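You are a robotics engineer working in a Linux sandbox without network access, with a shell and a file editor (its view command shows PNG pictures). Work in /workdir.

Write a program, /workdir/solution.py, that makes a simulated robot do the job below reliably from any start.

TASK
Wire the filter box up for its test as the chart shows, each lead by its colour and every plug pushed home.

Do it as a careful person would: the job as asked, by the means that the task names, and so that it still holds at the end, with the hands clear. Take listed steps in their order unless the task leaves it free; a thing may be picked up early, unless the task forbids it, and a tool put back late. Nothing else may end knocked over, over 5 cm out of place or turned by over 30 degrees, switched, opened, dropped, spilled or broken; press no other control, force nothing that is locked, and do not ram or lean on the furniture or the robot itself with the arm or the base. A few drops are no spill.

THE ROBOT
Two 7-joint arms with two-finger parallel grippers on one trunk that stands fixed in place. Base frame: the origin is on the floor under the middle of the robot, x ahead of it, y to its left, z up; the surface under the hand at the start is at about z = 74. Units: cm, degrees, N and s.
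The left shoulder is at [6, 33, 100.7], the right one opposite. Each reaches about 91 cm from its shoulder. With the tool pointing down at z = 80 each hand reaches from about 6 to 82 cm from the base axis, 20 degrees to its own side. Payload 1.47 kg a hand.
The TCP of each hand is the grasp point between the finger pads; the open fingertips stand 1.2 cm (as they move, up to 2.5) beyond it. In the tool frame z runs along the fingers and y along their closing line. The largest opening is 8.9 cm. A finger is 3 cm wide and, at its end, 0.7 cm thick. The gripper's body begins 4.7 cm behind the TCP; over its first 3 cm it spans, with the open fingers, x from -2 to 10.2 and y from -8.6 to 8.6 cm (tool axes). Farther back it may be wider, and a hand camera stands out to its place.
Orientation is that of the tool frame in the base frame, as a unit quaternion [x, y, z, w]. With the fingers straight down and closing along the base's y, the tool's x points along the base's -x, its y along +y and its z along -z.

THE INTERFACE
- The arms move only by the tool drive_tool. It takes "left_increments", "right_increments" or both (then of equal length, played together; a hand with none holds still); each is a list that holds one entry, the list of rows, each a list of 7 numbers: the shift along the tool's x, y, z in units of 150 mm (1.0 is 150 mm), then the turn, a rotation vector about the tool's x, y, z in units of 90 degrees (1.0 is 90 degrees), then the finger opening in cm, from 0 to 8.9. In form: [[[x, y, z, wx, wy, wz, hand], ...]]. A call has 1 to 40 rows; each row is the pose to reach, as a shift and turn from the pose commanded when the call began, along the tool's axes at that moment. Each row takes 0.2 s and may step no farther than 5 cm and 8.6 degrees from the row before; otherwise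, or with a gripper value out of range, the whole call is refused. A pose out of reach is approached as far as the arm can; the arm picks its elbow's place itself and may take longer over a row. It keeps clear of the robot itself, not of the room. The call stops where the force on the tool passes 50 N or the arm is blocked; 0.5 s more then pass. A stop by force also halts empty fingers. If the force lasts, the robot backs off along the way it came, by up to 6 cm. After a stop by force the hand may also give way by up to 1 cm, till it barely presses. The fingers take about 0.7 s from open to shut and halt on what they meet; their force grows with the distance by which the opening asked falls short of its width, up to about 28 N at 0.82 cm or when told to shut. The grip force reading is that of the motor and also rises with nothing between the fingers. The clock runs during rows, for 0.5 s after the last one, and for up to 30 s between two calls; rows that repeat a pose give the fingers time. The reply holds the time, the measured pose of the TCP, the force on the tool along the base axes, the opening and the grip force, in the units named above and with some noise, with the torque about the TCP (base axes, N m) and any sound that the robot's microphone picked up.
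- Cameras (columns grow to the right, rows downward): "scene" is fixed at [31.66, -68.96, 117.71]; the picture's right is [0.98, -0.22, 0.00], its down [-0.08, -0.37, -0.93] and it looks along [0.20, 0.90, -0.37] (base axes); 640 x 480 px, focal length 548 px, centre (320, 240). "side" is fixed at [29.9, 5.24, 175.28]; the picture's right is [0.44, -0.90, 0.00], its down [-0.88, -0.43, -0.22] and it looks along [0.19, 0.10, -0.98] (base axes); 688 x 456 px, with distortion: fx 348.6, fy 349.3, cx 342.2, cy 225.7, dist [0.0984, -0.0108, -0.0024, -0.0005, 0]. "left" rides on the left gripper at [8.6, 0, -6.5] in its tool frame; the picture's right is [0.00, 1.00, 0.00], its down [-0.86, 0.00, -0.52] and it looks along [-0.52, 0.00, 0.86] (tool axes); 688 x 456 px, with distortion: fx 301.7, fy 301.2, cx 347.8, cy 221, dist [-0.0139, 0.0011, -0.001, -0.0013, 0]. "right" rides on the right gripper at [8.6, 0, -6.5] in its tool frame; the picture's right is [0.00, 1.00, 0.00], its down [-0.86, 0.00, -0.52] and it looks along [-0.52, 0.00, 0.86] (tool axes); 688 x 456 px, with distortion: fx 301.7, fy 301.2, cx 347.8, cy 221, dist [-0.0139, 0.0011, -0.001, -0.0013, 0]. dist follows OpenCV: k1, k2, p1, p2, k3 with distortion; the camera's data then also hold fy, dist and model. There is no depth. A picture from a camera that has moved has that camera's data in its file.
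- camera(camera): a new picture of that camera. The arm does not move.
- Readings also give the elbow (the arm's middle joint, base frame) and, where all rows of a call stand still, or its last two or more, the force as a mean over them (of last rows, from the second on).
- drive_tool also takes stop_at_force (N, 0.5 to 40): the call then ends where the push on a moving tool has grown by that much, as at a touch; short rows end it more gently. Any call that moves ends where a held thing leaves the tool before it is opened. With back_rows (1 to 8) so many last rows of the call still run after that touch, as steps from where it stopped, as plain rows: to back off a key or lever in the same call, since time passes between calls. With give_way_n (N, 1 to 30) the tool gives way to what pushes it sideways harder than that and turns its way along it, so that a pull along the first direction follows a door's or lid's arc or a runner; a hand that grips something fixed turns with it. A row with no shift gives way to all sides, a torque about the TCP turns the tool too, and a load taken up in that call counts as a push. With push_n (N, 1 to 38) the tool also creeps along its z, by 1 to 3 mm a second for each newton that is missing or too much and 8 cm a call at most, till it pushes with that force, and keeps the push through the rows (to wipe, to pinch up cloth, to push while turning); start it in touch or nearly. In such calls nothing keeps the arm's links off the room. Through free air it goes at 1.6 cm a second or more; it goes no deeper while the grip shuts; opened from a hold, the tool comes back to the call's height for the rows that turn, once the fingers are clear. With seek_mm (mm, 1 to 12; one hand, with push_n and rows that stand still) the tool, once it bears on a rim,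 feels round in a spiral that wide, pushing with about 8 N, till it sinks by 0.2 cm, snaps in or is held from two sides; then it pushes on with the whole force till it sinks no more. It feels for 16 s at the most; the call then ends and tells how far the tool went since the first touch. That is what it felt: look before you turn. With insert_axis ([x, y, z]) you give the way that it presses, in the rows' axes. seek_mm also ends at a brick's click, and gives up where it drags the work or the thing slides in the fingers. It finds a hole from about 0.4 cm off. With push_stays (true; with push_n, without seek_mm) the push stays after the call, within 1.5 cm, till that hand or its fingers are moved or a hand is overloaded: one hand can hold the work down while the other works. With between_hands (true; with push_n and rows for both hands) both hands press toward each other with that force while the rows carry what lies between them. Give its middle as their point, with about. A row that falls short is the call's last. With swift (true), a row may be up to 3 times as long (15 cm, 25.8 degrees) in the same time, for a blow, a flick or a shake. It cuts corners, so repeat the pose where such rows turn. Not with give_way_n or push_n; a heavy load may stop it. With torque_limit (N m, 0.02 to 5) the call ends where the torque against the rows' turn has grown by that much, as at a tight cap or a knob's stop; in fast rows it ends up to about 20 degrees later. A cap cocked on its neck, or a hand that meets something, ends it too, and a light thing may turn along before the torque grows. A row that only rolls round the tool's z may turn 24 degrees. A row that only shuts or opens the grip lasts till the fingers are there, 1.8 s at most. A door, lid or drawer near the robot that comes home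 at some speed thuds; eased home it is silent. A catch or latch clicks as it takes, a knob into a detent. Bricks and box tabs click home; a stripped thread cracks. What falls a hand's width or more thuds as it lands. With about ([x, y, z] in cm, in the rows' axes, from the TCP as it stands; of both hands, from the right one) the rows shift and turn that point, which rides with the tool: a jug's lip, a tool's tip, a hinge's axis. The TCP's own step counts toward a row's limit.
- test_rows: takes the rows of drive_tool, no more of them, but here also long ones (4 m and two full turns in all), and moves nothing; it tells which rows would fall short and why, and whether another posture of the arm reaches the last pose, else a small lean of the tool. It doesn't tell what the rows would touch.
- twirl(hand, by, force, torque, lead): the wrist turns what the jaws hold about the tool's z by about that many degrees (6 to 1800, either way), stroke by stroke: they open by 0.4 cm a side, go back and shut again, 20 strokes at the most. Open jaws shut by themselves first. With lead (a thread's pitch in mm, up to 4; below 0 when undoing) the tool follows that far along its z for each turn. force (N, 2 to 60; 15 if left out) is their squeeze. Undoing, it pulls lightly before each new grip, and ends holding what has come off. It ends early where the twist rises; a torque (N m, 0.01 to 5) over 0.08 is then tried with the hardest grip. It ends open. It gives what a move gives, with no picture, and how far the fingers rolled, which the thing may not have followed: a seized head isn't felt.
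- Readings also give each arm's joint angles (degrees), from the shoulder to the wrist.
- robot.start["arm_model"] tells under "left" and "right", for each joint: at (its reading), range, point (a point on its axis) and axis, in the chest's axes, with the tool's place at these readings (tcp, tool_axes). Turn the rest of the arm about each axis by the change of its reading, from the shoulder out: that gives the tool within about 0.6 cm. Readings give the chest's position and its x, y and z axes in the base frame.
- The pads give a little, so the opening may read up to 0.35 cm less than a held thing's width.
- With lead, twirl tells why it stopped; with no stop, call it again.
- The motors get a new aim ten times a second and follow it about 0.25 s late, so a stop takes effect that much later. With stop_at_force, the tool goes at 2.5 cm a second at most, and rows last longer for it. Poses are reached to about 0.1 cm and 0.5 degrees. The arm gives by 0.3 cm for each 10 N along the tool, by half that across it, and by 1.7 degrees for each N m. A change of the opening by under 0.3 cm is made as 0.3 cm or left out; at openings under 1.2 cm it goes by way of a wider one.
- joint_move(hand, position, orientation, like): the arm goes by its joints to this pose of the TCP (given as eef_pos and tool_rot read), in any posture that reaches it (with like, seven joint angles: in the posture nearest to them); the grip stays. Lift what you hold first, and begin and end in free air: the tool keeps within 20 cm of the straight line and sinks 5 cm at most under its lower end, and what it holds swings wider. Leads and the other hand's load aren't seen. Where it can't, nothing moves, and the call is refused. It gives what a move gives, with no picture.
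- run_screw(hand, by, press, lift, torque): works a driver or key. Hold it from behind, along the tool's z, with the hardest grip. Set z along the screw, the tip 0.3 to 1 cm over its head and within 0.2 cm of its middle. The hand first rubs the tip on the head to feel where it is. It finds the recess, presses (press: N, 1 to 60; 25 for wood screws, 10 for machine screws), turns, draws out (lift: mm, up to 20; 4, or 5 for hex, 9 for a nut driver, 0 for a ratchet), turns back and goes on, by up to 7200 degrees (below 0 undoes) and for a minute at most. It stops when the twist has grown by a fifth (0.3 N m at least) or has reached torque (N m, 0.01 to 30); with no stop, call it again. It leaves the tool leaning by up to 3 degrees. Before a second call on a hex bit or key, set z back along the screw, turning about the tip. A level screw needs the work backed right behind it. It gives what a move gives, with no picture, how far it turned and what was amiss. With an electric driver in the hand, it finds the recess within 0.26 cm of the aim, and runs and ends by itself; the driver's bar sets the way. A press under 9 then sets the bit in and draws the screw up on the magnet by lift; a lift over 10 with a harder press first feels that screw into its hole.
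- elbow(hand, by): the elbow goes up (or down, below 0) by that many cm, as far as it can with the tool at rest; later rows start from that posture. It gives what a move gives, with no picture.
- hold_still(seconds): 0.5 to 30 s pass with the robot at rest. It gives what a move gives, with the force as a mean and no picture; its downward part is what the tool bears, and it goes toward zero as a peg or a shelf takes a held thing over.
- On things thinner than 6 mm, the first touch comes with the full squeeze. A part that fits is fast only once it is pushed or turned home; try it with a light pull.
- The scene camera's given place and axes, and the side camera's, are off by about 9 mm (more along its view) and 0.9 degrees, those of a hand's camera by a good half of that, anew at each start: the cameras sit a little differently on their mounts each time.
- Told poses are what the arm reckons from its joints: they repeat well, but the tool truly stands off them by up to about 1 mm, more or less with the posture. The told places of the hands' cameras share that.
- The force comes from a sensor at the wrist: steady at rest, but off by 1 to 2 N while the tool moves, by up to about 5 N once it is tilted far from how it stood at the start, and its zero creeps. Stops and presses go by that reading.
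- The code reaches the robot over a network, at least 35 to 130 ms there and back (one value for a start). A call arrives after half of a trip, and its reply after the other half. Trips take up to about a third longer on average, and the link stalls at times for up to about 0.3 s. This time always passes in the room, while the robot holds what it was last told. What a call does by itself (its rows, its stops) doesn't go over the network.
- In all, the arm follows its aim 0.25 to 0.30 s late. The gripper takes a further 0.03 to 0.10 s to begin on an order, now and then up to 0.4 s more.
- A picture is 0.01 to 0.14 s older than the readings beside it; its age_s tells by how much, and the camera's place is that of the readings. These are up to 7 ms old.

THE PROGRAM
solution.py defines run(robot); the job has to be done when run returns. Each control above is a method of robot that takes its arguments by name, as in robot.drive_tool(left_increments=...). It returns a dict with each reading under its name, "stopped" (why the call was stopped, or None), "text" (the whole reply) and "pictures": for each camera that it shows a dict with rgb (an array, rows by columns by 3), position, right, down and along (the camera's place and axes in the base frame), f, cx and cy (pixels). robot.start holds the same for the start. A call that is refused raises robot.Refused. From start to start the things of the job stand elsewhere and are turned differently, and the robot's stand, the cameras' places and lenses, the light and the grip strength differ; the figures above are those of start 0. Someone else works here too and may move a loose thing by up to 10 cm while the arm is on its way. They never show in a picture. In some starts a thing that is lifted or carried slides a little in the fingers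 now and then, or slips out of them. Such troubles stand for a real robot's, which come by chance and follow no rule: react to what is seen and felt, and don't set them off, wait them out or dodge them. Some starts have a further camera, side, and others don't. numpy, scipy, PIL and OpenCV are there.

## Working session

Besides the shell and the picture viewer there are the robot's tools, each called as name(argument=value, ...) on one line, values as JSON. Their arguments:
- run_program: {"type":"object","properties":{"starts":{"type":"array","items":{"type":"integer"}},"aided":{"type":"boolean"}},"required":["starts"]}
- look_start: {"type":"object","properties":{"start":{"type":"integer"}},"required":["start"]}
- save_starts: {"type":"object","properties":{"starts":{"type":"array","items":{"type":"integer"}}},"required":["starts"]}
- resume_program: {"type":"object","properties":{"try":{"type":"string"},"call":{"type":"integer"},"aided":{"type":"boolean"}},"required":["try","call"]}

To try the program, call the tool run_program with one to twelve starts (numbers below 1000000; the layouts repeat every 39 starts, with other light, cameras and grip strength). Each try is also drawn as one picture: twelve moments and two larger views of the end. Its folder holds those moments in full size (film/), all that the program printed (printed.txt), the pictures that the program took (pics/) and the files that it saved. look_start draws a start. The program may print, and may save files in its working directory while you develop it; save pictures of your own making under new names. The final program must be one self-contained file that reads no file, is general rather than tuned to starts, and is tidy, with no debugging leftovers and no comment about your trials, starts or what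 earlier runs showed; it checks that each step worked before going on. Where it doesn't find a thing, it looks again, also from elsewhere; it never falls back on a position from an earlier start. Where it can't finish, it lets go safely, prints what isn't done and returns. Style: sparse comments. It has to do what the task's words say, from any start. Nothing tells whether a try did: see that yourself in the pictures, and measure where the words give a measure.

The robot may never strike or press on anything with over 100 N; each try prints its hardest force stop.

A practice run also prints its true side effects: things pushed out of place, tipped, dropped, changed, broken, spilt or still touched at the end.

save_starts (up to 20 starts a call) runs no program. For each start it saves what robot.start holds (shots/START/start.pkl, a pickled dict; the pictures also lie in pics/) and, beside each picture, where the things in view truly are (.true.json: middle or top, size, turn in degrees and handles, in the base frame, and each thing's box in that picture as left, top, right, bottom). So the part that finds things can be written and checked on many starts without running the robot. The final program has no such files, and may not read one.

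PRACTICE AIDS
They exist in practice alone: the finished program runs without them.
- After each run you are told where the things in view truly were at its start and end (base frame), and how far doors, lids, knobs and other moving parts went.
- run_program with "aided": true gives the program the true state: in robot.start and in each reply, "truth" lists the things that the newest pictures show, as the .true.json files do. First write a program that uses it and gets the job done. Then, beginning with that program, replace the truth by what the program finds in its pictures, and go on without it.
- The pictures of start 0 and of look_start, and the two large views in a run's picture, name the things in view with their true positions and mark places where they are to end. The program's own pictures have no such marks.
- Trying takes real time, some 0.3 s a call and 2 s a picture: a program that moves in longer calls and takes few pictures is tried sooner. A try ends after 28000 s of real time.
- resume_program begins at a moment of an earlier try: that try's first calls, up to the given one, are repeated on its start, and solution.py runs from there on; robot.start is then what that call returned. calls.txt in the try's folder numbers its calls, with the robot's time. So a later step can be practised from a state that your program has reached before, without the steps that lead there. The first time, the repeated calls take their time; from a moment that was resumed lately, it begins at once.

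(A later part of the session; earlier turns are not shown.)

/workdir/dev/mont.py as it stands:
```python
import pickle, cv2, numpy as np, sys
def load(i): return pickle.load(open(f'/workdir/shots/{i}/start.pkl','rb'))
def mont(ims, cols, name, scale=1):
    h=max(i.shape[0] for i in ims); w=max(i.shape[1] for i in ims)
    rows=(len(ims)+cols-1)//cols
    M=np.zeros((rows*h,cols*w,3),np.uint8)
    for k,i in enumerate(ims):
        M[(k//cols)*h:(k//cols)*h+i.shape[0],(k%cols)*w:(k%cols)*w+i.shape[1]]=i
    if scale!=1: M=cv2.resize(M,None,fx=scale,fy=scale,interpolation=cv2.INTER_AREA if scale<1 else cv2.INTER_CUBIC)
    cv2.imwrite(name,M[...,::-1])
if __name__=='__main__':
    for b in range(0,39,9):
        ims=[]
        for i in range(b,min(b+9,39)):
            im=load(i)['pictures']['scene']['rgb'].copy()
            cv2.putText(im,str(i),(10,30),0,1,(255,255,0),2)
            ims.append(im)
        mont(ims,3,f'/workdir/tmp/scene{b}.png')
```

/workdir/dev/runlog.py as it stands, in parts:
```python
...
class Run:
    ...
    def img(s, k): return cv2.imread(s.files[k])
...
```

```bash
cd /workdir; head -c 29000 src/g_job.py
```

```text
# ---------------------------------------------------------------- the job

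WALL_FROM_FILTER = 45.0
HANDS_APART = 28.0
STAND_OFF = 5.0
LEAD_LENGTH = 41.0
ROUNDS = 20


def cable_curve(a, b):
    """A likely top view of a lead between two plugs."""
    t = np.linspace(0, 1, 40)[:, None]
    for handle in np.arange(2.0, 40.0):
        p, q, r, s = a.at(-3.8), a.at(-3.8 - handle), b.at(-3.8 - handle), b.at(-3.8)
        curve = ((1 - t) ** 3 * p + 3 * t * (1 - t) ** 2 * q + 3 * t * t * (1 - t) * r + t ** 3 * s)[:, :2]
        if np.linalg.norm(np.diff(curve, axis=0), axis=1).sum() > LEAD_LENGTH:
            break
    return curve


class Job:
    def __init__(self, robot):
        readings = dict(robot.start)
        self.hands = {name: Hand(robot, name, readings) for name in ('left', 'right')}
        self.left, self.right = self.hands['left'], self.hands['right']
        self.left.arm.elbow_room = max(readings['left_elbow'][1], self.left.arm.point[0, 1])
        self.bench = BENCH_GUESS
        self.boxes, self.chart = {}, {}
        self.seated, self.unsure = set(), set()
        self.loose = {colour: [] for colour in HUES}
        self.failures = Counter()
        self.missed, self.awkward = [], set()
        self.active = self.right

    # ---- where things are

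    @property
    def panel_x(self):
        return np.median([box.front[0] for box in self.boxes.values()])

    def socket(self, key):
        return self.boxes[key[0]].socket(key[1])

    def home(self, key):
        return Plug(self.chart[key], self.socket(key), frame(self.boxes[key[0]].yaw))

    def open_sockets(self, colour=None):
        return [key for key, wanted in self.chart.items() if key not in self.seated and colour in (None, wanted)]

    def free_labels(self, name):
        return [label for label in KINDS[name].sockets if (name, label) not in self.seated]

    def overlook(self, y, back=17.0, tilt=3.0):
        return Pose(np.array([self.panel_x - back, y, self.bench + TRAVEL_HEIGHT]), tool_axes(0, tilt))

    def make_room(self, hand, poses):
        """Move the other hand aside if it is near these poses."""
        other = self.left if hand is self.right else self.right
        nearest = max(other.side * pose.position[1] for pose in [hand.pose, *poses])
        if other.side * other.pose.position[1] - nearest < HANDS_APART:
            y = other.side * (nearest + HANDS_APART + 6)
            x = other.pose.position[0]
            if self.boxes:
                x = max(self.panel_x - 15, 42)
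            if 'filter' in self.boxes:
                y = min(y, self.wall - 15)
            if not any(other.travel(Pose(np.array([x, y, other.high]), tool_axes(other.side * yaw, 5)))
                       for yaw in (10, 30)):
                raise Trouble('the %s hand cannot make room' % other.name)

    def view_from(self, hand, pose, **options):
        if hand is self.right and 'filter' in self.boxes and pose.position[1] > self.wall - 15 - HANDS_APART + 1:
            return None
        self.make_room(hand, [pose])
        return hand.look() if hand.travel(pose, **options) else None

    # ---- getting to know the bench

    def search_boxes(self, view):
        for name in ('scope', 'filter', 'generator', 'supply'):
            if name in self.boxes:
                continue
            if name != 'supply':
                centre = np.array([view.place[0] + 36, view.place[1], self.bench + SOCKET_HEIGHT])
                box = find_box(view, name, centre, 42, 120, self.boxes.values())
            else:
                box = 'filter' in self.boxes and find_box(view, name, self.boxes['filter'].front + [-3, 18, 0],
                                                          24, 22, self.boxes.values())
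            if box:
                self.boxes[name] = box
                note('found', name, box.front.round(1), round(box.yaw))  #D
        if 'filter' in self.boxes:
            self.wall = self.boxes['filter'].front[1] + WALL_FROM_FILTER
            self.left.arm.elbow_room = self.wall - 13.5

    def find_boxes(self):
        y = min(self.right.pose.position[1], self.left.pose.position[1] - HANDS_APART - 1)
        for x, aside, z, tilt in ((36, 0, 26, 17), (44, 8, 22, 20), (33, -8, 22, 22), (42, 16, 26, 12)):
            pose = Pose(np.array([x, y + aside, self.bench + z]), tool_axes(0, tilt))
            view = self.view_from(self.right, pose, opening=8.9)
            if view:
                self.search_boxes(view)
            if len(set(self.boxes) - {'supply'}) == 3:
                break
        for back, aside, tilt in ((14, 5, 12), (16, 10, 20), (12, 0, 8), (22, 14, 16)):
            if len(self.boxes) == len(KINDS) or 'filter' not in self.boxes:
                break
            view = self.view_from(self.left, self.overlook(self.boxes['filter'].front[1] + aside, back, tilt), opening=8.9)
            if view:
                self.search_boxes(view)
        if len(self.boxes) < len(KINDS):
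            raise Trouble('not found: ' + ', '.join(set(KINDS) - set(self.boxes)))

    def calibrate_cameras(self):
        views = []
        front = min(box.front[0] for box in self.boxes.values())
        middles = self.boxes['filter'].front[1] + 1, self.boxes['generator'].socket('OUT')[1] + 2
        for hand, middle in zip((self.left, self.right), middles):
            stands = ((0, 10, 0, 13, 22), (0, 20, 0, 13, 13), (32, 20, 0, 13, 12), (-15, 8, -12, 11, 14),
                      (0, 36, 0, 11, 11), (5, 16, 15, 13, 12))
            for k, (yaw, tilt, roll, back, height) in enumerate(stands):
                pose = Pose(np.array([front - back, middle - hand.side * yaw / 5, self.bench + height]),
                            tool_axes(hand.side * yaw, tilt, hand.side * roll))
                view = self.view_from(hand, pose, opening=8.9, direct=k > 0)
                if view:
                    views.append((hand.name, view))
        mounts = {name: hand.mount for name, hand in self.hands.items()}
        for window in (6.0, 2.5):
            sightings = [(hand, view, name, label, pixel) for hand, view in views for name, box in self.boxes.items()
                         for label, pixel in ring_pixels(view, box, box.kind.sockets, window).items()]
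            misses = calibrate(sightings, self.boxes, mounts)
            calibrate([s for s, miss in zip(sightings, misses) if miss < 3], self.boxes, mounts)
        self.bench = self.boxes['filter'].front[2] - SOCKET_HEIGHT
        for name, hand in self.hands.items():
            own = [view for side, view in views if side == name]
            if len({s[1] for s, miss in zip(sightings, misses) if s[0] == name and miss < 2}) < 4:
                raise Trouble('the %s camera sees too few sockets' % name)
            strip = grid(np.array([front - 10, hand.pose.position[1], self.bench]), heading(90), heading(0), 40, 14, 0.5)
            hand.white = np.median(np.concatenate([view.sample(view.rgb, strip)[view.shows(strip)] for view in own]), 0)
            hand.mount, hand.high = mounts[name], self.bench + TRAVEL_HEIGHT
        supply = self.boxes['supply']
        supply.yaw = np.median([panel_yaw(view, supply, supply.front, 0, 30) for _, view in views[:5]])
        note('cal', len(sightings), np.percentile(misses, [50, 90, 100]).round(2), mounts, self.bench, self.left.white, self.right.white)  #D
        note_boxes(self)  #D

    def find_chart(self):
        middle = self.boxes['filter'].front[1] - 7
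        for hand, back, aside, height, tilt in ((self.right, 14, -2, 38, 40), (self.right, 8, -4, 36, 36),
                                                (self.left, 12, 2, 36, 40), (self.left, 18, -2, 40, 44)):
            pose = Pose(np.array([self.panel_x - back, middle + aside, self.bench + height]), tool_axes(0, tilt))
            view = self.view_from(hand, pose, opening=8.9)
            self.chart = view and read_chart(view, self.boxes)
            note('chart', self.chart)  #D
            if self.chart:
                return
        self.chart = {}
        raise Trouble('the chart could not be read')

    def hidden(self, view):
        return view.covered([box.corners(0.3) for box in self.boxes.values()]
                            + [self.home(key).part(BODY * 1.25) for key in self.seated])

    def note_plugs(self, view, centre, depth, width, least=0.75):
        """Bring the list of loose plugs up to date with an area of a picture."""
        hidden = self.hidden(view)
        centre = np.r_[centre[:2], self.bench + PLUG_HALF]
        for colour in HUES:
            wanted = len(self.open_sockets(colour))
            found = find_plugs(view, colour, centre, depth, width, hidden, least) if wanted else []
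            found = [plug for plug in found if self.on_bench(plug.middle)]
            found.sort(key=lambda plug: -plug.match)
            for plug in self.loose[colour]:
                if any(np.linalg.norm(plug.middle - other.middle) < 2 for other in found):
                    continue
                within = np.all(np.abs(plug.middle - centre)[:2] < [depth / 2, width / 2])
                if within and view.sees(plug.part(BODY), 20):
                    plug = fit_plug(view, plug, (0.5, 0.5, 0, 8, 0))
                if plug.match > 0.55:
                    found.append(plug)
            self.loose[colour] = found[:wanted]
        note_loose(self)  #D

    def on_bench(self, point):
        return (min(box.distance(point) for box in self.boxes.values()) > 0.5
                and self.boxes['generator'].front[1] - 30 < point[1] < self.wall)

    def note_sockets(self, view):
        """Check in a picture which plugs stand in their sockets."""
        for key in self.chart:
            box, home = self.boxes[key[0]], self.home(key)
            if abs(home.face[1] - view.place[1]) > 24 or not view.sees(home.part(BODY * 1.2)):
                continue
            if key[1] in ring_pixels(view, box, [key[1]], 1.2):
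                if key in self.seated:
                    note('GONE', key)  #D
                self.seated.discard(key)
                self.unsure.discard(key)
                continue
            seen = fit_plug(view, home, (0.8, 0.3, 0.1, 0, 0))
            gap, aside, _ = (home.face - seen.face) @ home.axes
            note_socket(key, key in self.seated, seen.match, gap, aside)  #D
            if seen.match > 0.65 and abs(aside) < 0.8 and gap < 2 and (key not in self.seated or gap > 0.7):
                self.unsure.add(key)

    def take_stock(self, hand, pose, least=0.75):
        view = self.view_from(hand, pose, opening=max(OPEN, hand.opening))
        if view:
            self.note_sockets(view)
            self.note_plugs(view, np.array([self.panel_x - 16, view.place[1]]), 32, 64, least)

    def survey(self, thorough=False):
        filter_y = self.boxes['filter'].front[1]
        places = [(self.right, -30, 17), (self.left, 4, 17)]
        if thorough:
            places += [(self.left, 18, 22), (self.left, -8, 10), (self.left, -6, 25),
                       (self.right, -20, 10), (self.right, -42, 14), (self.right, -26, 25)]
        for k, (hand, aside, back) in enumerate(places):
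            self.take_stock(hand, self.overlook(filter_y + aside, back), 0.75 if k < 2 else 0.62)
            if k and (self.unsure or all(len(self.loose[colour]) == len(self.open_sockets(colour)) for colour in HUES)):
                return

    # ---- choosing

    def pairs(self):
        """Each loose plug with its socket, such that a lead's ends do not cross."""
        pairs = []
        for colour, plugs in self.loose.items():
            keys = sorted(self.open_sockets(colour), key=lambda key: self.socket(key)[1])
            if len(plugs) == 1 and keys:
                keys = [min(keys, key=lambda key: abs(self.socket(key)[1] - plugs[0].middle[1]))]
            pairs += zip(sorted(plugs, key=lambda plug: plug.at(-6)[1]), keys)
        return pairs

    def ranked(self):
        """The pairs, best first: in the order that leaves the fewest cables lying over plugs yet to be taken."""
        pairs = self.pairs()
        covers = {}
        for colour in HUES:
            own = [k for k, (plug, _) in enumerate(pairs) if plug.colour == colour]
            fixed = [self.home(key) for key in self.seated if self.chart[key] == colour]
            for count in range(len(own) + 1):
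                for done in itertools.combinations(own, count):
                    ends = fixed + [self.home(pairs[k][1]) if k in done else pairs[k][0] for k in own]
                    risk = np.zeros(len(pairs))
                    if len(ends) == 2 and (fixed or done):
                        curve = cable_curve(*ends)
                        gaps = np.array([np.linalg.norm(curve - plug.middle[:2], axis=1).min() for plug, _ in pairs])
                        risk = np.exp(-(gaps / 3.2) ** 2) * [plug.colour != colour for plug, _ in pairs]
                    covers[colour, done] = risk
        best = {frozenset(range(len(pairs))): 0.0}

        def step_cost(done, k):
            return sum(covers[colour, tuple(j for j in sorted(done) if pairs[j][0].colour == colour)][k] for colour in HUES)

        def rest(done):
            if done not in best:
                best[done] = min(step_cost(done, k) + rest(done | {k}) for k in range(len(pairs)) if k not in done)
            return best[done]

        def total(k):
            plug, key = pairs[k]
            nearness = abs(plug.middle[1] - self.active.pose.position[1]) / 300
            return step_cost(frozenset(), k) + rest(frozenset([k])) + nearness + self.failures[key] / 2

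        note('rank', [(pairs[k][1], round(step_cost(frozenset(), k), 2), round(total(k), 2)) for k in sorted(range(len(pairs)), key=total)][:3])  #D
        return [pairs[k] for k in sorted(range(len(pairs)), key=total)]

    def clear_of_boxes(self, pose):
        points = np.r_[block(*pose, (-2, 4, 10.2), (-6.3, 0, 6.3), (-7.7, -4.7)),
                       block(*pose, (-3.8, 3.8), (-5, 0, 5), (-14, -11, -8)),
                       block(*pose, (-1.5, 1.5), (-2.6, 2.6), (-1, FINGER_REACH))]
        return min(box.distance(points).min() for box in self.boxes.values()) > 0.6

    def seat_pose(self, key, gap=0.0):
        home = self.home(key)
        return tip_pose(home.at(-GRIP_BEHIND_FACE - gap), tool_axes(home.yaw))

    def route(self, grip, key=None):
        """The main poses for taking a plug and, given a socket, for leaving it there."""
        poses = [shifted(grip.pose, 8 * UP), grip.pose, shifted(grip.pose, 6 * UP)]
        if key:
            poses += [shifted(self.seat_pose(key, STAND_OFF), 2.5 * UP), self.seat_pose(key, -2),
                      shifted(self.seat_pose(key, 3), 6 * UP), self.overlook(self.socket(key)[1])]
        return poses

    def choose_hand(self, route):
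        options = []
        for hand in self.hands.values():
            across = max(-hand.side * pose.position[1] for pose in route)
            if hand is self.left or across < self.wall - 15 - HANDS_APART:
                options.append((hand.cost(route) + max(across, 0) / 10 + 0.3 * (hand is not self.active), hand.name))
        note('hands', [(round(c, 1), h) for c, h in options])  #D
        return self.hands[min(options)[1]] if min(options)[0] < 7 else None

    def surroundings(self, plug, views):
        others = [other for plugs in self.loose.values() for other in plugs if other is not plug]
        return Surroundings(plug, others + [self.home(key) for key in self.seated], views, self.bench,
                            {self.chart[key] for key in self.seated})

    def best_grips(self, around):
        """For each heading of the fingers, the best grip that keeps clear of the boxes."""
        best = {}
        for grip in around.grips(self.missed)[:1500]:
            if grip.yaw not in best and self.clear_of_boxes(grip.pose):
                best[grip.yaw] = grip
        return list(best.values())

    # ---- taking a plug

    def inspect(self, hand, plug, route):
        """Look at a plug from just above; returns its surroundings, or None if it is not there."""
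        self.make_room(hand, route)
        if not hand.travel(route[0], route[1:], opening=OPEN):
            return None
        views = [hand.look()]
        self.note_plugs(views[0], plug.middle, 14, 14)
        seen = min(self.loose[plug.colour], key=lambda other: np.linalg.norm(other.middle - plug.middle), default=None)
        note_plug('hover', seen)  #D
        if seen is None or np.linalg.norm(seen.middle - plug.middle) > 2 or abs(wrap(seen.yaw - plug.yaw)) > 20:
            return None
        around = self.surroundings(seen, views)
        if not any(grip.firm and grip.cost < 0.5 for grip in self.best_grips(around)):
            hover = hand.pose
            for aside in (-8, 8):
                place = np.array([min(seen.middle[0] + 3, self.panel_x - 3), seen.middle[1] + aside, self.bench + 19])
                pose = Pose(place, tool_axes(np.clip(seen.yaw, -15, 15), 0))
                if hand.arm.path_cost(hand.joints[None], [hand.pose, pose])[0] < 6:
                    hand.move(raised(hand.pose, place[2]), pose)
                    views.append(hand.look())
            hand.travel(hover, route[1:])
            around = self.surroundings(seen, views)
        return around

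    def close_on(self, hand, grip):
        """Lower the fingers to a grip and shut them; tells whether they hold something."""
        start = shifted(grip.pose, -6 * grip.pose.axes[:, 2])
        hand.move(start, opening=grip.opening)
        hand.move(grip.pose, step=0.45, stop_at_force=6)
        note('down', (hand.pose.position - grip.pose.position).round(2), hand.force)  #D
        if hand.near(grip.pose, 0.3):
            hand.stay(3, opening=0.0)
            if hand.width > 0.12:
                return True
            hand.stay(2, opening=grip.opening)
        hand.move(start, step=1.5)
        return False

    def sight_grip(self, hand, plug, grip):
        """Where the gripped plug is in the tool's frame, or None if the grip is not one to plug in with."""
        tip = grip.pose.position + FINGER_REACH * grip.pose.axes[:, 2]
        face = np.r_[(tip + grip.behind * heading(grip.yaw))[:2], self.bench + PLUG_HALF]
        seen = fit_plug(hand.look(), Plug(plug.colour, face, frame(grip.yaw)), (0, 0.3, 0.3, 0, 5), held=True)
        note_plug('shut w%.2f %s' % (hand.width, self.in_tool(hand, seen).face.round(2)), seen)  #D
        if abs(hand.width - 2 * PLUG_HALF) > 0.2 or seen.match < 0.45:
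            return None
        held = self.in_tool(hand, seen)
        if seen.match > 0.75:
            # A gripped plug is midway between the fingers, which shows the camera's remaining error.
            hand.mount = hand.mount - [0.7 * held.face[1], 0, 0, 0, 0, 0]
        return held

    def drag(self, hand, around, grip, key, turn):
        """Slide the gripped plug along the bench to an open place, and let go."""
        for cost, shift in around.drags(grip, self.socket(key) - 11 * heading(0)):
            moved = Plug(around.plug.colour, around.plug.face + shift, frame(around.plug.yaw + turn))
            pose = Pose(hand.pose.position + shift + 0.2 * UP, frame(turn) @ hand.pose.axes)
            room = min(box.distance(np.array([moved.face, moved.at(-4)])).min() for box in self.boxes.values())
            if room > 4.5 and moved.middle[0] > self.panel_x - 25 and self.clear_of_boxes(pose):
                done = hand.move(shifted(hand.pose, 0.2 * UP), pose, step=0.5, stop_at_force=7)
                note('drag', shift.round(1), round(cost, 1), turn, done, hand.force)  #D
                break
        self.let_go(hand, max(grip.opening, hand.width + 0.8))

    @staticmethod
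    def in_tool(hand, plug):
        position, axes = hand.pose
        return Plug(plug.colour, (plug.face - position) @ axes, axes.T @ plug.axes, plug.match)

    @staticmethod
    def in_room(hand, held):
        position, axes = hand.pose
        return Plug(held.colour, position + axes @ held.face, axes @ held.axes, held.match)

    def check_hold(self, hand, held, view):
        """The plug's place in the fingers as the picture shows it."""
        seen = fit_plug(view, self.in_room(hand, held), (0, 0.3, 0.4, 0, 6), held=True)
        note_plug('held %s' % (self.in_tool(hand, seen).face - held.face).round(2), seen)  #D
        return self.in_tool(hand, seen) if seen.match > 0.4 else held

    # ---- plugging in

    def holding_pose(self, held, face, yaw):
        """The tool's pose that puts the held plug's face there, pointing level along yaw."""
        natural = np.degrees(np.arctan2(held.axes[2, 0], -held.axes[0, 0]))
        axes = tool_axes(yaw, np.clip(natural, TILT - 3, TILT + 10))
        tip = held.at(pin_length(held.colour))
        return Pose(face + pin_length(held.colour) * heading(yaw) - axes @ tip, axes)

    def carry(self, hand, pose):
        """Take the held plug to a pose, over the seated ones; gives up where its lead pulls or something is met."""
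        level = self.bench + SOCKET_HEIGHT + 5
        done = hand.move(raised(hand.pose, level), raised(pose, level), pose, step=1.5, stop_at_force=7)
        note('carry', done, hand.force, hand.width)  #D
        return done and hand.width > PLUG_HALF

    def sight_socket(self, view, key):
        """Correct a box's place by its socket's hole, seen between the fingers."""
        box, socket = self.boxes[key[0]], self.socket(key)
        holes = find_rings(view, box.kind, socket, box.yaw, 1.3, 1.2, step=0.04, radius=0.48, least=0.75)
        if not holes:
            note('no hole')  #D
            return False
        ahead, aside, _ = (view.hit(holes[0][1], socket[2]) - socket) @ frame(box.yaw)
        note('hole %.2f %.2f score %.2f' % (ahead, aside, holes[0][0]))  #D
        box.front += aside * heading(box.yaw + 90) + (ahead - np.clip(ahead, -0.15, 0.15)) * heading(box.yaw)
        return True

    def insert(self, hand, held, key):
        """Carry the held plug to its socket and push it home; tells whether it snapped in."""
        box, label = self.boxes[key[0]], key[1]

        def before(gap, up=0.0):
            return self.holding_pose(held, box.socket(label) - gap * heading(box.yaw) + up * UP, box.yaw)

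        for attempt in range(4):
            if not hand.near(before(STAND_OFF), 0.6) and not self.carry(hand, before(STAND_OFF)):
                if hand.width > PLUG_HALF:
                    self.awkward.add(key)
                return False
            view = hand.look()
            held = self.check_hold(hand, held, view)
            if self.sight_socket(view, key):
                if self.push(hand, before(0), heading(box.yaw), pin_length(held.colour), attempt):
                    box.front += (self.in_room(hand, held).face - box.socket(label)) * [1, 1, 0]
                    return True
                hand.move(shifted(hand.pose, -3.0 * heading(box.yaw)), step=0.5)
                hand.move(before(STAND_OFF))
            elif self.carry(hand, before(STAND_OFF, 9)):
                seen = measure_box(hand.look(), box, self.free_labels(box.name), 6.0)
                note('high look', seen)  #D
                note_boxes(self, box.name)  #D
            if hand.width < PLUG_HALF:
                break
        return False

    def push(self, hand, seat, ahead, pin, attempt):
        def depth():
            return (hand.pose.position - seat.position) @ ahead + pin

        def off():  #D
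            return ((hand.pose.position - seat.position) @ np.array([ahead, np.cross(UP, ahead), UP]).T).round(2)  #D

        hand.move(shifted(seat, -(pin + 0.6) * ahead), step=0.5, stop_at_force=8)
        hand.heard, rest = '', hand.force
        free = hand.move(shifted(seat, -(pin - 0.45) * ahead), step=0.12, stop_at_force=5)
        note('mouth', free, round(depth(), 2), off(), (hand.force - rest).round(1))  #D
        if hand.width > PLUG_HALF and (attempt or not free and depth() < 0.3):
            hand.stay(3, push_n=18, seek_mm=6, insert_axis=(ahead @ hand.pose.axes).tolist())
            note('seek', round(depth(), 2), off(), (hand.force - rest).round(1), hand.heard)  #D
        if hand.width > PLUG_HALF and 'snap' not in hand.heard:
            hand.move(shifted(hand.pose, (pin - depth() + 3.5) * ahead), step=0.15, stop_at_force=24)
            note('push', round(depth(), 2), off(), (hand.force - rest).round(1), hand.heard)  #D
        return 'snap' in hand.heard

    def put_back(self, hand, pose):
        self.carry(hand, shifted(pose, 2.5 * UP))
        hand.move(shifted(hand.pose, (pose.position - hand.pose.position)[2] * UP), step=0.45, stop_at_force=5)
        note('put back', (hand.pose.position - pose.position).round(2))  #D

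    @staticmethod
    def let_go(hand, opening=OPEN):
        hand.stay(2, opening=min(opening, 8.9))
        hand.move(shifted(hand.pose, -6.5 * hand.pose.axes[:, 2]), step=2.0)

    def press_home(self, key):
        """Grip a plug that stands in its socket and push it the rest of the way."""
        seat = self.seat_pose(key, 0.7)
        grip = Grip(0, seat, self.boxes[key[0]].yaw, OPEN, GRIP_BEHIND_FACE, True)
        route = self.route(grip)
        hand = self.active = self.choose_hand(route) or self.active
        self.make_room(hand, route)
        self.seated.discard(key)
        if not hand.travel(route[0], route[1:], opening=OPEN):
            return
        home = self.home(key)
        seen = fit_plug(hand.look(), home, (0.8, 0.3, 0.1, 0, 0))
        gap = (home.face - seen.face) @ home.axes[:, 0]
        note_plug('press gap %.2f' % gap, seen)  #D
        grip = grip._replace(pose=shifted(self.seat_pose(key, 0.3), (seen.face - home.face) * [1, 1, 0]))
        if seen.match > 0.5 and self.close_on(hand, grip):
            hand.heard, start = '', hand.pose
            if abs(hand.width - 2 * PLUG_HALF) < 0.2:
                hand.move(shifted(start, (gap + 3) * home.axes[:, 0]), step=0.15, stop_at_force=24)
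                note('pressed', (hand.pose.position - start.position).round(2), hand.heard)  #D
                if 'snap' in hand.heard or gap < 0.35:
                    self.seated.add(key)
            self.let_go(hand)

    def connect(self, plug, key):
        """One try at a plug: into its socket or, if it lies badly, out into the open."""
        grips = self.best_grips(self.surroundings(plug, []))
        choices = ((self.choose_hand(self.route(grip, goal)), grip, goal) for goal in (key, None) for grip in grips[:4])
        hand, grip, goal = next((choice for choice in choices if choice[0]), (None, None, None))
        if hand is None:
            return False
        self.active = hand
        note('==', key, plug.colour, plug.face.round(1), round(plug.yaw), hand.name, goal)  #D
        around = self.inspect(hand, plug, self.route(grip, goal))
        if around is None:
            return False
        for grip in self.best_grips(around):
            if hand.arm.path_cost(hand.joints[None], [hand.pose, *self.route(grip)])[0] < 6:
                break
        else:
            return False
        note_grip(around, grip)  #D
        if not self.close_on(hand, grip):
            self.missed.append(grip)
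            return False
        taken = hand.pose
        held = self.sight_grip(hand, around.plug, grip) if grip.firm and goal and key not in self.awkward else None
        if held is None:
            self.awkward.discard(key)
            self.missed.append(grip)
            self.drag(hand, around, grip, key, 0 if goal else -np.clip(grip.yaw, -35, 35))
            return False
        if self.insert(hand, held, key):
            self.seated.add(key)
            self.loose[plug.colour].remove(around.plug)
        elif hand.width > PLUG_HALF:
            self.put_back(hand, taken)
        self.let_go(hand)
        return key in self.seated

    def wire(self):
        self.survey()
        for _ in range(ROUNDS):
            if self.unsure:
                self.press_home(self.unsure.pop())
            elif self.pairs():
                plug, key = self.ranked()[0]
                if not self.connect(plug, key):
                    self.failures[key] += 1
                    note('NOT YET', key)  #D
            else:
                self.survey(thorough=bool(self.open_sockets()))
                if not self.unsure and not self.open_sockets():
                    return
                continue
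            self.take_stock(self.active, self.overlook(self.active.pose.position[1]))

    def withdraw(self):
        for hand in self.hands.values():
            hand.move(raised(hand.pose, hand.high), opening=max(hand.opening, OPEN))


def run(robot):
    job = Job(robot)
    try:
        job.find_boxes()
        job.calibrate_cameras()
        job.find_chart()
        job.wire()
    except (Trouble, robot.Refused) as trouble:
        print('Stopped:', trouble)
    job.withdraw()
    missing = ['%s %s' % key for key in job.open_sockets()] if job
```

```bash
cd /workdir; tail -c 500 src/g_job.py; ls; ls runs 2>/dev/null | tail -20; cat dev/runlog.py dev/maps.py dev/g1.py dev/lib.py
```

```text
alues():
            hand.move(raised(hand.pose, hand.high), opening=max(hand.opening, OPEN))


def run(robot):
    job = Job(robot)
    try:
        job.find_boxes()
        job.calibrate_cameras()
        job.find_chart()
        job.wire()
    except (Trouble, robot.Refused) as trouble:
        print('Stopped:', trouble)
    job.withdraw()
    missing = ['%s %s' % key for key in job.open_sockets()] if job.chart else ['all']
    if missing:
        print('Not plugged in:', ', '.join(missing))
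__pycache__
dev
pics
runs
shots
solution.py
src
start0
tmp
005_start0
006_start0
007_start0
008_start0
009_start13
009_start27
009_start4
010_start13
011_start0
012_start0
013_start0
013_start1
013_start2
013_start3
014_start2
014_start3
014_start5
014_start6
014_start7
014_start8
import pickle, glob, os, sys, numpy as np, cv2
from lib import *
class Run:
    def __init__(s, d):
        s.d = glob.glob('/workdir/runs/%s*' % d)[0] if not os.path.isdir(d) else d
        s.meta = pickle.load(open(s.d + '/log.pkl', 'rb'))
        fs = [f for f in glob.glob(s.d + '/pics/*.png') if not os.path.basename(f).startswith('000_')]
        s.files = sorted(fs, key=lambda f: int(os.path.basename(f).split('_')[0]))
    def img(s, k): return cv2.imread(s.files[k])
    def view(s, k):
        p = dict(s.meta[k]); p['rgb'] = s.img(k)[..., ::-1]
        class H: width = p['w']; pose = Pose(*p['pose'])
        return View(p, p['mount'], p['white'], Hand.fingers(H))
def montage(ims, cols, path, flip=False):
    ims = [cv2.rotate(i, cv2.ROTATE_180) if flip else i for i in ims]
    while len(ims) % cols: ims.append(np.zeros_like(ims[0]))
    cv2.imwrite(path, np.vstack([np.hstack(ims[i:i + cols]) for i in range(0, len(ims), cols)]))
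if __name__ == '__main__':
    r = Run(sys.argv[1]); ks = [int(a) for a in sys.argv[2:]]
    ims = []
    for k in ks:
        im = cv2.rotate(r.img(k), cv2.ROTATE_180) if False else r.img(k)
        cv2.putText(im, str(k), (5, 22), 0, 0.8, (255, 0, 255), 2); ims.append(im)
    montage(ims, 2 if len(ims) > 1 else 1, '/workdir/tmp/m.png')
from runlog import *
r = Run(sys.argv[1]); ims = []
for a in sys.argv[2:]:
    if a.startswith('m'):
        im = np.zeros((456, 688, 3), np.uint8); im[:, :456] = cv2.imread(r.d + '/map%s.png' % a[1:])
    else: im = r.img(int(a))
    cv2.putText(im, a, (5, 22), 0, 0.8, (255, 0, 255), 2); ims.append(cv2.resize(im, (516, 342), interpolation=cv2.INTER_AREA))
montage(ims, 3, '/workdir/tmp/m.png')
from runlog import *
def show(S, grips, drags=None):
    im = np.full(S.maps['own'].shape + (3,), 255, np.uint8)
    for n, c in (('leads', (200, 200, 120)), ('cord', (120, 220, 120)), ('raised', (0, 0, 255)), ('plugs', (90, 90, 90)), ('own', (0, 140, 0))):
        im[S.maps[n] < 0.01] = c
    im = cv2.resize(im, None, fx=2, fy=2, interpolation=0)
    for g in grips[:1]:
        tip = g.pose.position + FINGER_REACH * g.pose.axes[:, 2]
        for c in S.cells(S.fingertips(tip[None], g.yaw, g.opening)[0]): cv2.circle(im, tuple(int(2 * v + 1) for v in c), 1, (255, 0, 0), -1)
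    if drags:
        cv2.arrowedLine(im, tuple(int(2 * v) for v in S.cells(S.centre)), tuple(int(2 * v) for v in S.cells(S.centre + drags[0][1])), (255, 0, 255), 2)
    return im
if __name__ == '__main__':
    ims = []
    for run, k, ko, col, near in (('013_start3', 52, 51, 'green', (43, -22)), ('013_start2', 53, 52, 'green', (48, -4)), ('013_start2', 51, 50, 'blue', (48, -7))):
        r = Run(run); v, vo = r.view(k), r.view(ko)
        c = np.array([*near, 74.7]); none = np.zeros(v.rgb.shape[:2], bool)
        ps = [p for cc in HUES for p in find_plugs(v, cc, c, 8, 8, none, 0.75)]
        p = [q for q in ps if q.colour == col][0]
        for views in ([v], [v, vo]):
            t = time.time(); S = Surroundings(p, [q for q in ps if q is not p], views, 74.0, set(HUES)); G = S.grips([]); D = S.drags(G[0], c)
            print(run, k, round(time.time() - t, 2), [(round(g.cost, 1), round(g.yaw - p.yaw), g.opening, g.behind, g.firm) for g in G[:3]], D[0])
            ims.append(show(S, G, D))
    b = r.img(52); b[vo.blind] //= 2; b[r.view(52).mask('blue') > 0.4] = (255, 0, 255)
    ims.append(cv2.resize(b, (418, 418)))
    b = r.img(53); b[r.view(53).blind] += 60
    ims.append(cv2.resize(b, (418, 418)))
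    montage(ims, 4, '/workdir/tmp/m.png')
import glob,pickle,sys,time,json
sys.path.insert(0,'/workdir/dev')
exec(compile(''.join(open(f).read() for f in sorted(glob.glob('/workdir/src/*.py'))),'sol','exec'))
from mont import mont,load
TN={'supply':'power unit','filter':'filter box','scope':'oscilloscope','generator':'signal generator'}
def true_box(T,name):
    for t in T:
        if t['name']==TN[name]:
            yaw=t['yaw']+90; d=6.0 if t['size'][1]<12.5 else 5.55
            return Box(name,np.r_[(np.array(t['centre'])-d*heading(yaw))[:2],78.2],yaw)
```

```bash
cd /workdir; grep -v -E 'sock |loose|rank|hands|travel' runs/014_start2/notes.txt | cut -c1-150 | sed -n 20,200p | head -120
```

```text
[83|18] push 1.59 [0.19 0.02 0.05] [0.4 0.3 0.2] heard: snap
[88|19] == ('scope', 'CH A') yellow [40.  20.3 74.8] -7 left ('scope', 'CH A')
[92|20] hover [40.05 20.4  74.76] y-5 p0.0 m0.93 err [0.06 0.03 0.06] 0 tilt 90
[92|20] grip c0.0 turn 0 open 2.8 behind 1.9 firm True
[98|20] down [ 0.03 -0.02 -0.01] [ 0.6  0.1 -0.3]
[99|21] shut w1.40 [-1.81  0.    2.91] [40.05 20.39 74.7 ] y-5 p-1.1 m0.81 err [ 0.06  0.02 -0.  ] 0 tilt 90
[108|21] carry True [ 1.   0.4 -0.1] 1.4
[108|22] held [-0.01  0.   -0.02] [46.99 11.53 78.22] y0 p0.1 m0.83 err [ 0.09 -0.07  0.02] 0 tilt 91
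[108|22] hole 0.03 -0.02 score 0.95
[113|22] mouth True 0.31 [-1.09  0.02 -0.04] [-2.5  0.  -1.9]
[116|22] push 1.6 [ 0.2   0.05 -0.06] [-2.1  0.2 -1.1] heard: snap
[121|23] == ('filter', 'IN') green [43.7  4.8 74.8] 17 left ('filter', 'IN')
[127|24] hover [43.72  4.88 74.76] y17 p0.0 m0.93 err [-0.02  0.04  0.06] 0 tilt 90
[127|24] grip c0.0 turn 0 open 2.8 behind 1.9 firm True
[132|24] down [-0.02 -0.02  0.04] [0.5 0.  0.1]
[133|25] shut w1.40 [-1.85  0.    2.96] [43.72  4.88 74.7 ] y17 p-1.0 m0.89 err [-0.02  0.04  0.  ] 0 tilt 90
[144|25] carry True [ 0.6 -0.1 -0.5] 1.4
[144|25] TRUTH lead blue lead [0.9 2.6 0. ]
[144|26] held [0.   0.01 0.02] [47.02 19.21 78.19] y0 p-0.6 m0.86 err [ 0.02  0.01 -0.01] 0 tilt 91
[144|26] hole -0.06 0.02 score 0.96
[148|26] mouth True 0.29 [-1.11  0.01 -0.12] [-3.2 -0.9 -1.8]
[152|26] push 1.53 [ 0.13 -0.06 -0.05] [-3.9 -0.5  0.1] heard: snap
[158|27] == ('filter', 'OUT') yellow [41.3 26.6 74.8] 37 left ('filter', 'OUT')
[161|28] hover [41.24 26.62 74.76] y37 p0.0 m0.93 err [-0.02 -0.    0.06] 0 tilt 90
[161|28] grip c0.0 turn 0 open 2.8 behind 1.9 firm True
[167|28] down [0.05 0.01 0.08] [ 0.4  0.1 -0.7]
[168|29] shut w1.40 [-1.76  0.08  2.99] [41.19 26.68 74.71] y37 p-1.5 m0.85 err [-0.02  0.06  0.01] 0 tilt 90
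[175|29] carry True [ 0.6  0.3 -0.1] 1.4
[175|30] held [-0.   -0.13 -0.02] [47.13 23.78 78.19] y0 p-0.6 m0.82 err [ 0.02 -0.14 -0.01] 0 tilt 91
[175|30] hole -0.06 -0.04 score 0.96
[179|30] mouth True 0.3 [-1.1  -0.02 -0.09] [-2.5 -1.6 -1.5]
[183|30] push 1.45 [ 0.05 -0.   -0.02] [-3.5 -0.5  1. ] heard: snap
[188|31] == ('filter', '9V') red [47.8 38.7 74.8] 31 left ('filter', '9V')
[192|32] hover [47.85 38.71 74.76] y30 p0.0 m0.94 err [ 0.04 -0.    0.06] 0 tilt 90
[192|32] grip c0.0 turn 0 open 2.8 behind 1.9 firm True
[197|32] down [ 0.12 -0.02 -0.03] [ 0.5  0.3 -0.7]
[199|33] shut w1.40 [-1.78 -0.04  2.85] [47.91 38.62 74.69] y30 p-1.0 m0.83 err [ 0.09 -0.06 -0.01] 0 tilt 90
[207|33] carry True [ 0.7  0.4 -0.3] 1.4
[207|34] held [ 0.01 -0.    0.03] [47.06 28.71 78.33] y0 p-0.8 m0.83 err [ 0.06 -0.09  0.03] 0 tilt 91
[207|34] hole -0.14 0.01 score 0.86
[211|34] mouth False 0.04 [-0.96  0.01 -0.04] [ 0.7 -1.4 -5.2]
[221|34]   > l the left tool went since the first touch: [0.86, 0.18, 0.12] / stopped in row 3 (left hand): it sank and bears again, or is held from t
[221|34] seek 1.2 [0.2  0.2  0.03] [-2.5 -0.8 -1.9] heard: snap
[226|35] == ('supply', '9V') red [44.3 45.1 74.8] 32 left ('supply', '9V')
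[229|36] hover [44.38 45.03 74.76] y30 p0.0 m0.93 err [ 0.07 -0.01  0.06] 0 tilt 90
[229|36] grip c0.0 turn 0 open 2.8 behind 1.9 firm True
[234|36] down [ 0.03 -0.04 -0.05] [ 0.2  0.3 -0.1]
[235|37] shut w1.40 [-1.84  0.03  2.91] [44.39 45.   74.68] y30 p-1.4 m0.83 err [-0.02  0.01 -0.02] 0 tilt 90
[243|37] carry True [ 0.4  0.  -0.2] 1.4
[243|38] held [-0.02 -0.06 -0.05] [46.93 36.44 78.34] y0 p-0.1 m0.79 err [ 0.03 -0.06  0.04] 0 tilt 91
[243|38] hole 0.01 -0.02 score 0.86
[248|38] mouth True 0.28 [-0.72  0.01 -0.06] [-3.1 -0.5 -1. ]
[251|38] push 1.06 [ 0.06 -0.01 -0.04] [-2.6  0.   1.4] heard: snap
[256|39] == ('scope', 'TRIG') blue [48.5 -8.3 74.8] -42 right ('scope', 'TRIG')
[259|40] hover [48.61 -8.07 74.76] y-42 p0.0 m0.90 err [ 0.2  -0.02 -0.04] 0 tilt 86
[266|42] grip c1.8 turn 12 open 3.5 behind 0.5 firm False
[271|42] down [-0.05 -0.01  0.04] [-0.2  0.   0.6]
[275|42] drag [-2.3 -1.9  0. ] 0.5 0 True [-0.1  0.   0.4]
[278|42] NOT YET ('scope', 'TRIG')
[280|43] == ('scope', 'TRIG') blue [46.6 -9.9 74.8] -53 right ('scope', 'TRIG')
[285|44] hover [46.52 -9.96 74.76] y-50 p0.0 m0.91 err [ 0.14 -0.03 -0.04] 0 tilt 85
[293|46] grip c1.5 turn 0 open 2.4 behind 0.0 firm False
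[298|46] down [ 0.08 -0.01  0.02] [-0.4  0.   0.5]
[302|46] drag [-4.5  0.   0. ] 1.0 0 True [-0.1 -0.1  0.2]
[305|46] NOT YET ('scope', 'TRIG')
[308|47] == ('scope', 'TRIG') blue [42.7 -9.6 74.8] -60 right ('scope', 'TRIG')
[313|48] hover [42.62 -9.71 74.76] y-57 p0.0 m0.85 err [ 0.2  -0.01 -0.04] 1 tilt 84
[324|50] grip c1.9 turn -25 open 4.5 behind -0.5 firm False
[329|50] down [-0.04  0.01  0.05] [-0.2  0.   0.1]
[333|50] drag [-4.2 -1.5  0. ] 1.3 0 True [ 0.   0.  -0.2]
[336|50] NOT YET ('scope', 'TRIG')
[340|51] == ('generator', 'OUT') green [41.2 -8.1 74.8] -50 right ('generator', 'OUT')
[344|52] hover [41.26 -8.14 74.76] y-49 p0.0 m0.91 err [ 0.01 -0.02  0.06] 0 tilt 90
[352|54] grip c4.7 turn -24 open 4.5 behind 0.5 firm False
[357|54] down [ 0.02 -0.06 -0.03] [-0.3 -0.1  0.3]
[366|54] drag [4.5 0.  0. ] 0.9 0 True [-0.2 -0.2  0.1]
[369|54] NOT YET ('generator', 'OUT')
[373|54] TRUTH lead blue lead [2.8 1.5 0. ]
[373|55] == ('scope', 'TRIG') blue [ 45.  -10.5  74.8] -78 right ('scope', 'TRIG')
[378|56] hover [ 44.82 -10.59  74.76] y-75 p0.0 m0.85 err [ 0.2  -0.13 -0.04] 0 tilt 84
[388|58] grip c1.7 turn -12 open 4.5 behind -0.5 firm False
[394|58] down [ 0.02 -0.02 -0.03] [-0.4 -0.1  0.3]
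[398|58] drag [-4.2  1.5  0. ] 1.1 0 True [-0.3 -0.3  0. ]
[401|58] NOT YET ('scope', 'TRIG')
[405|59] == ('scope', 'TRIG') blue [44.1 -8.1 74.8] -67 right ('scope', 'TRIG')
[410|60] hover [44.02 -8.19 74.76] y-64 p0.0 m0.86 err [ 0.19 -0.07 -0.04] 0 tilt 84
[418|61] grip c1.7 turn -12 open 4.5 behind -0.5 firm False
[423|61] down [ 0.06 -0.09 -0.01] [-0.5 -0.3  0.3]
[426|61] drag [-2.8 -1.   0. ] 1.3 0 True [-0.4 -0.4  0.1]
[429|61] NOT YET ('scope', 'TRIG')
[433|62] == ('generator', 'OUT') green [43.9 -5.  74.8] -38 right ('generator', 'OUT')
[437|63] hover [43.95 -5.09 74.76] y-38 p0.0 m0.91 err [ 0.09 -0.09  0.06] 0 tilt 90
[445|65] grip c4.7 turn -25 open 4.5 behind 0.0 firm False
[450|65] down [ 0.05  0.09 -0.05] [-0.2 -0.5  0.6]
[459|65] drag [2.3 3.9 0. ] 1.4 0 True [-0.3 -0.3  0.2]
[462|65] NOT YET ('generator', 'OUT')
[465|65] TRUTH lead blue lead [1.5 1.8 0. ]
[465|66] == ('generator', 'OUT') green [46.8 -0.8 74.8] -25 right ('generator', 'OUT')
[469|67] hover [46.79 -0.85 74.76] y-28 p0.0 m0.91 err [ 0.07 -0.03  0.06] 0 tilt 90
[477|69] grip c2.7 turn 0 open 3.5 behind 3.8 firm False
[483|69] down [-0.05  0.13 -0.11] [-0.4 -0.3  0.6]
[488|69] drag [-1.   5.9  0. ] 2.4 0 True [-0.5 -0.5  0.8]
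[491|69] NOT YET ('generator', 'OUT')
[494|70] == ('generator', 'OUT') green [47.3  6.5 74.8] 4 right ('generator', 'OUT')
[497|71] hover [47.39  6.52 74.76] y2 p0.0 m0.89 err [ 0.09 -0.05  0.06] 0 tilt 90
[505|73] grip c2.7 turn 0 open 3.5 behind 3.8 firm False
[511|73] down [0.04 0.09 0.01] [-0.5 -0.4  0.9]
[517|73] drag [-4.  -6.9  0. ] 2.0 0 True [-0.6 -0.2  0.9]
[519|73] NOT YET ('generator', 'OUT')
[521|73] TRUTH lead blue lead [-2.1 -4.2  0. ]
[521|74] == ('generator', 'OUT') green [45.5  0.8 74.8] 7 right ('generator', 'OUT')
[524|75] hover [45.54  0.84 74.76] y6 p0.0 m0.90 err [ 0.04 -0.09  0.06] 0 tilt 90
[531|77] grip c4.4 turn -12 open 4.5 behind 1.0 firm False
[536|77] down [-0.07  0.02 -0.07] [-0.4 -0.2  0.8]
[545|77] drag [0.8 4.4 0. ] 1.5 0 True [-0.5 -0.1  0.8]
[548|77] NOT YET ('generator', 'OUT')
[550|77] TRUTH lead blue lead [0.9 2.9 0. ]
[550|78] == ('scope', 'TRIG') blue [47.6  3.  74.8] -13 left ('scope', 'TRIG')
[557|79] hover [47.59  2.97 74.76] y-12 p0.0 m0.89 err [ 0.14 -0.04 -0.04] 0 tilt 85
[564|81] grip c3.9 turn 0 open 4.5 behind 1.9 firm False
```

```bash
cd /workdir/dev; python maps.py 014_start2 39 40 m42 44 m46 48; cp ../tmp/m.png ../tmp/m1.png; python - <<'E'
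from runlog import *
r=Run('014_start2')
cv2.imwrite('/workdir/tmp/m2.png', np.vstack([np.hstack([r.img(15),r.img(39)]),np.hstack([r.img(40),r.img(41)])]))
E
```

```text
(no output)
```

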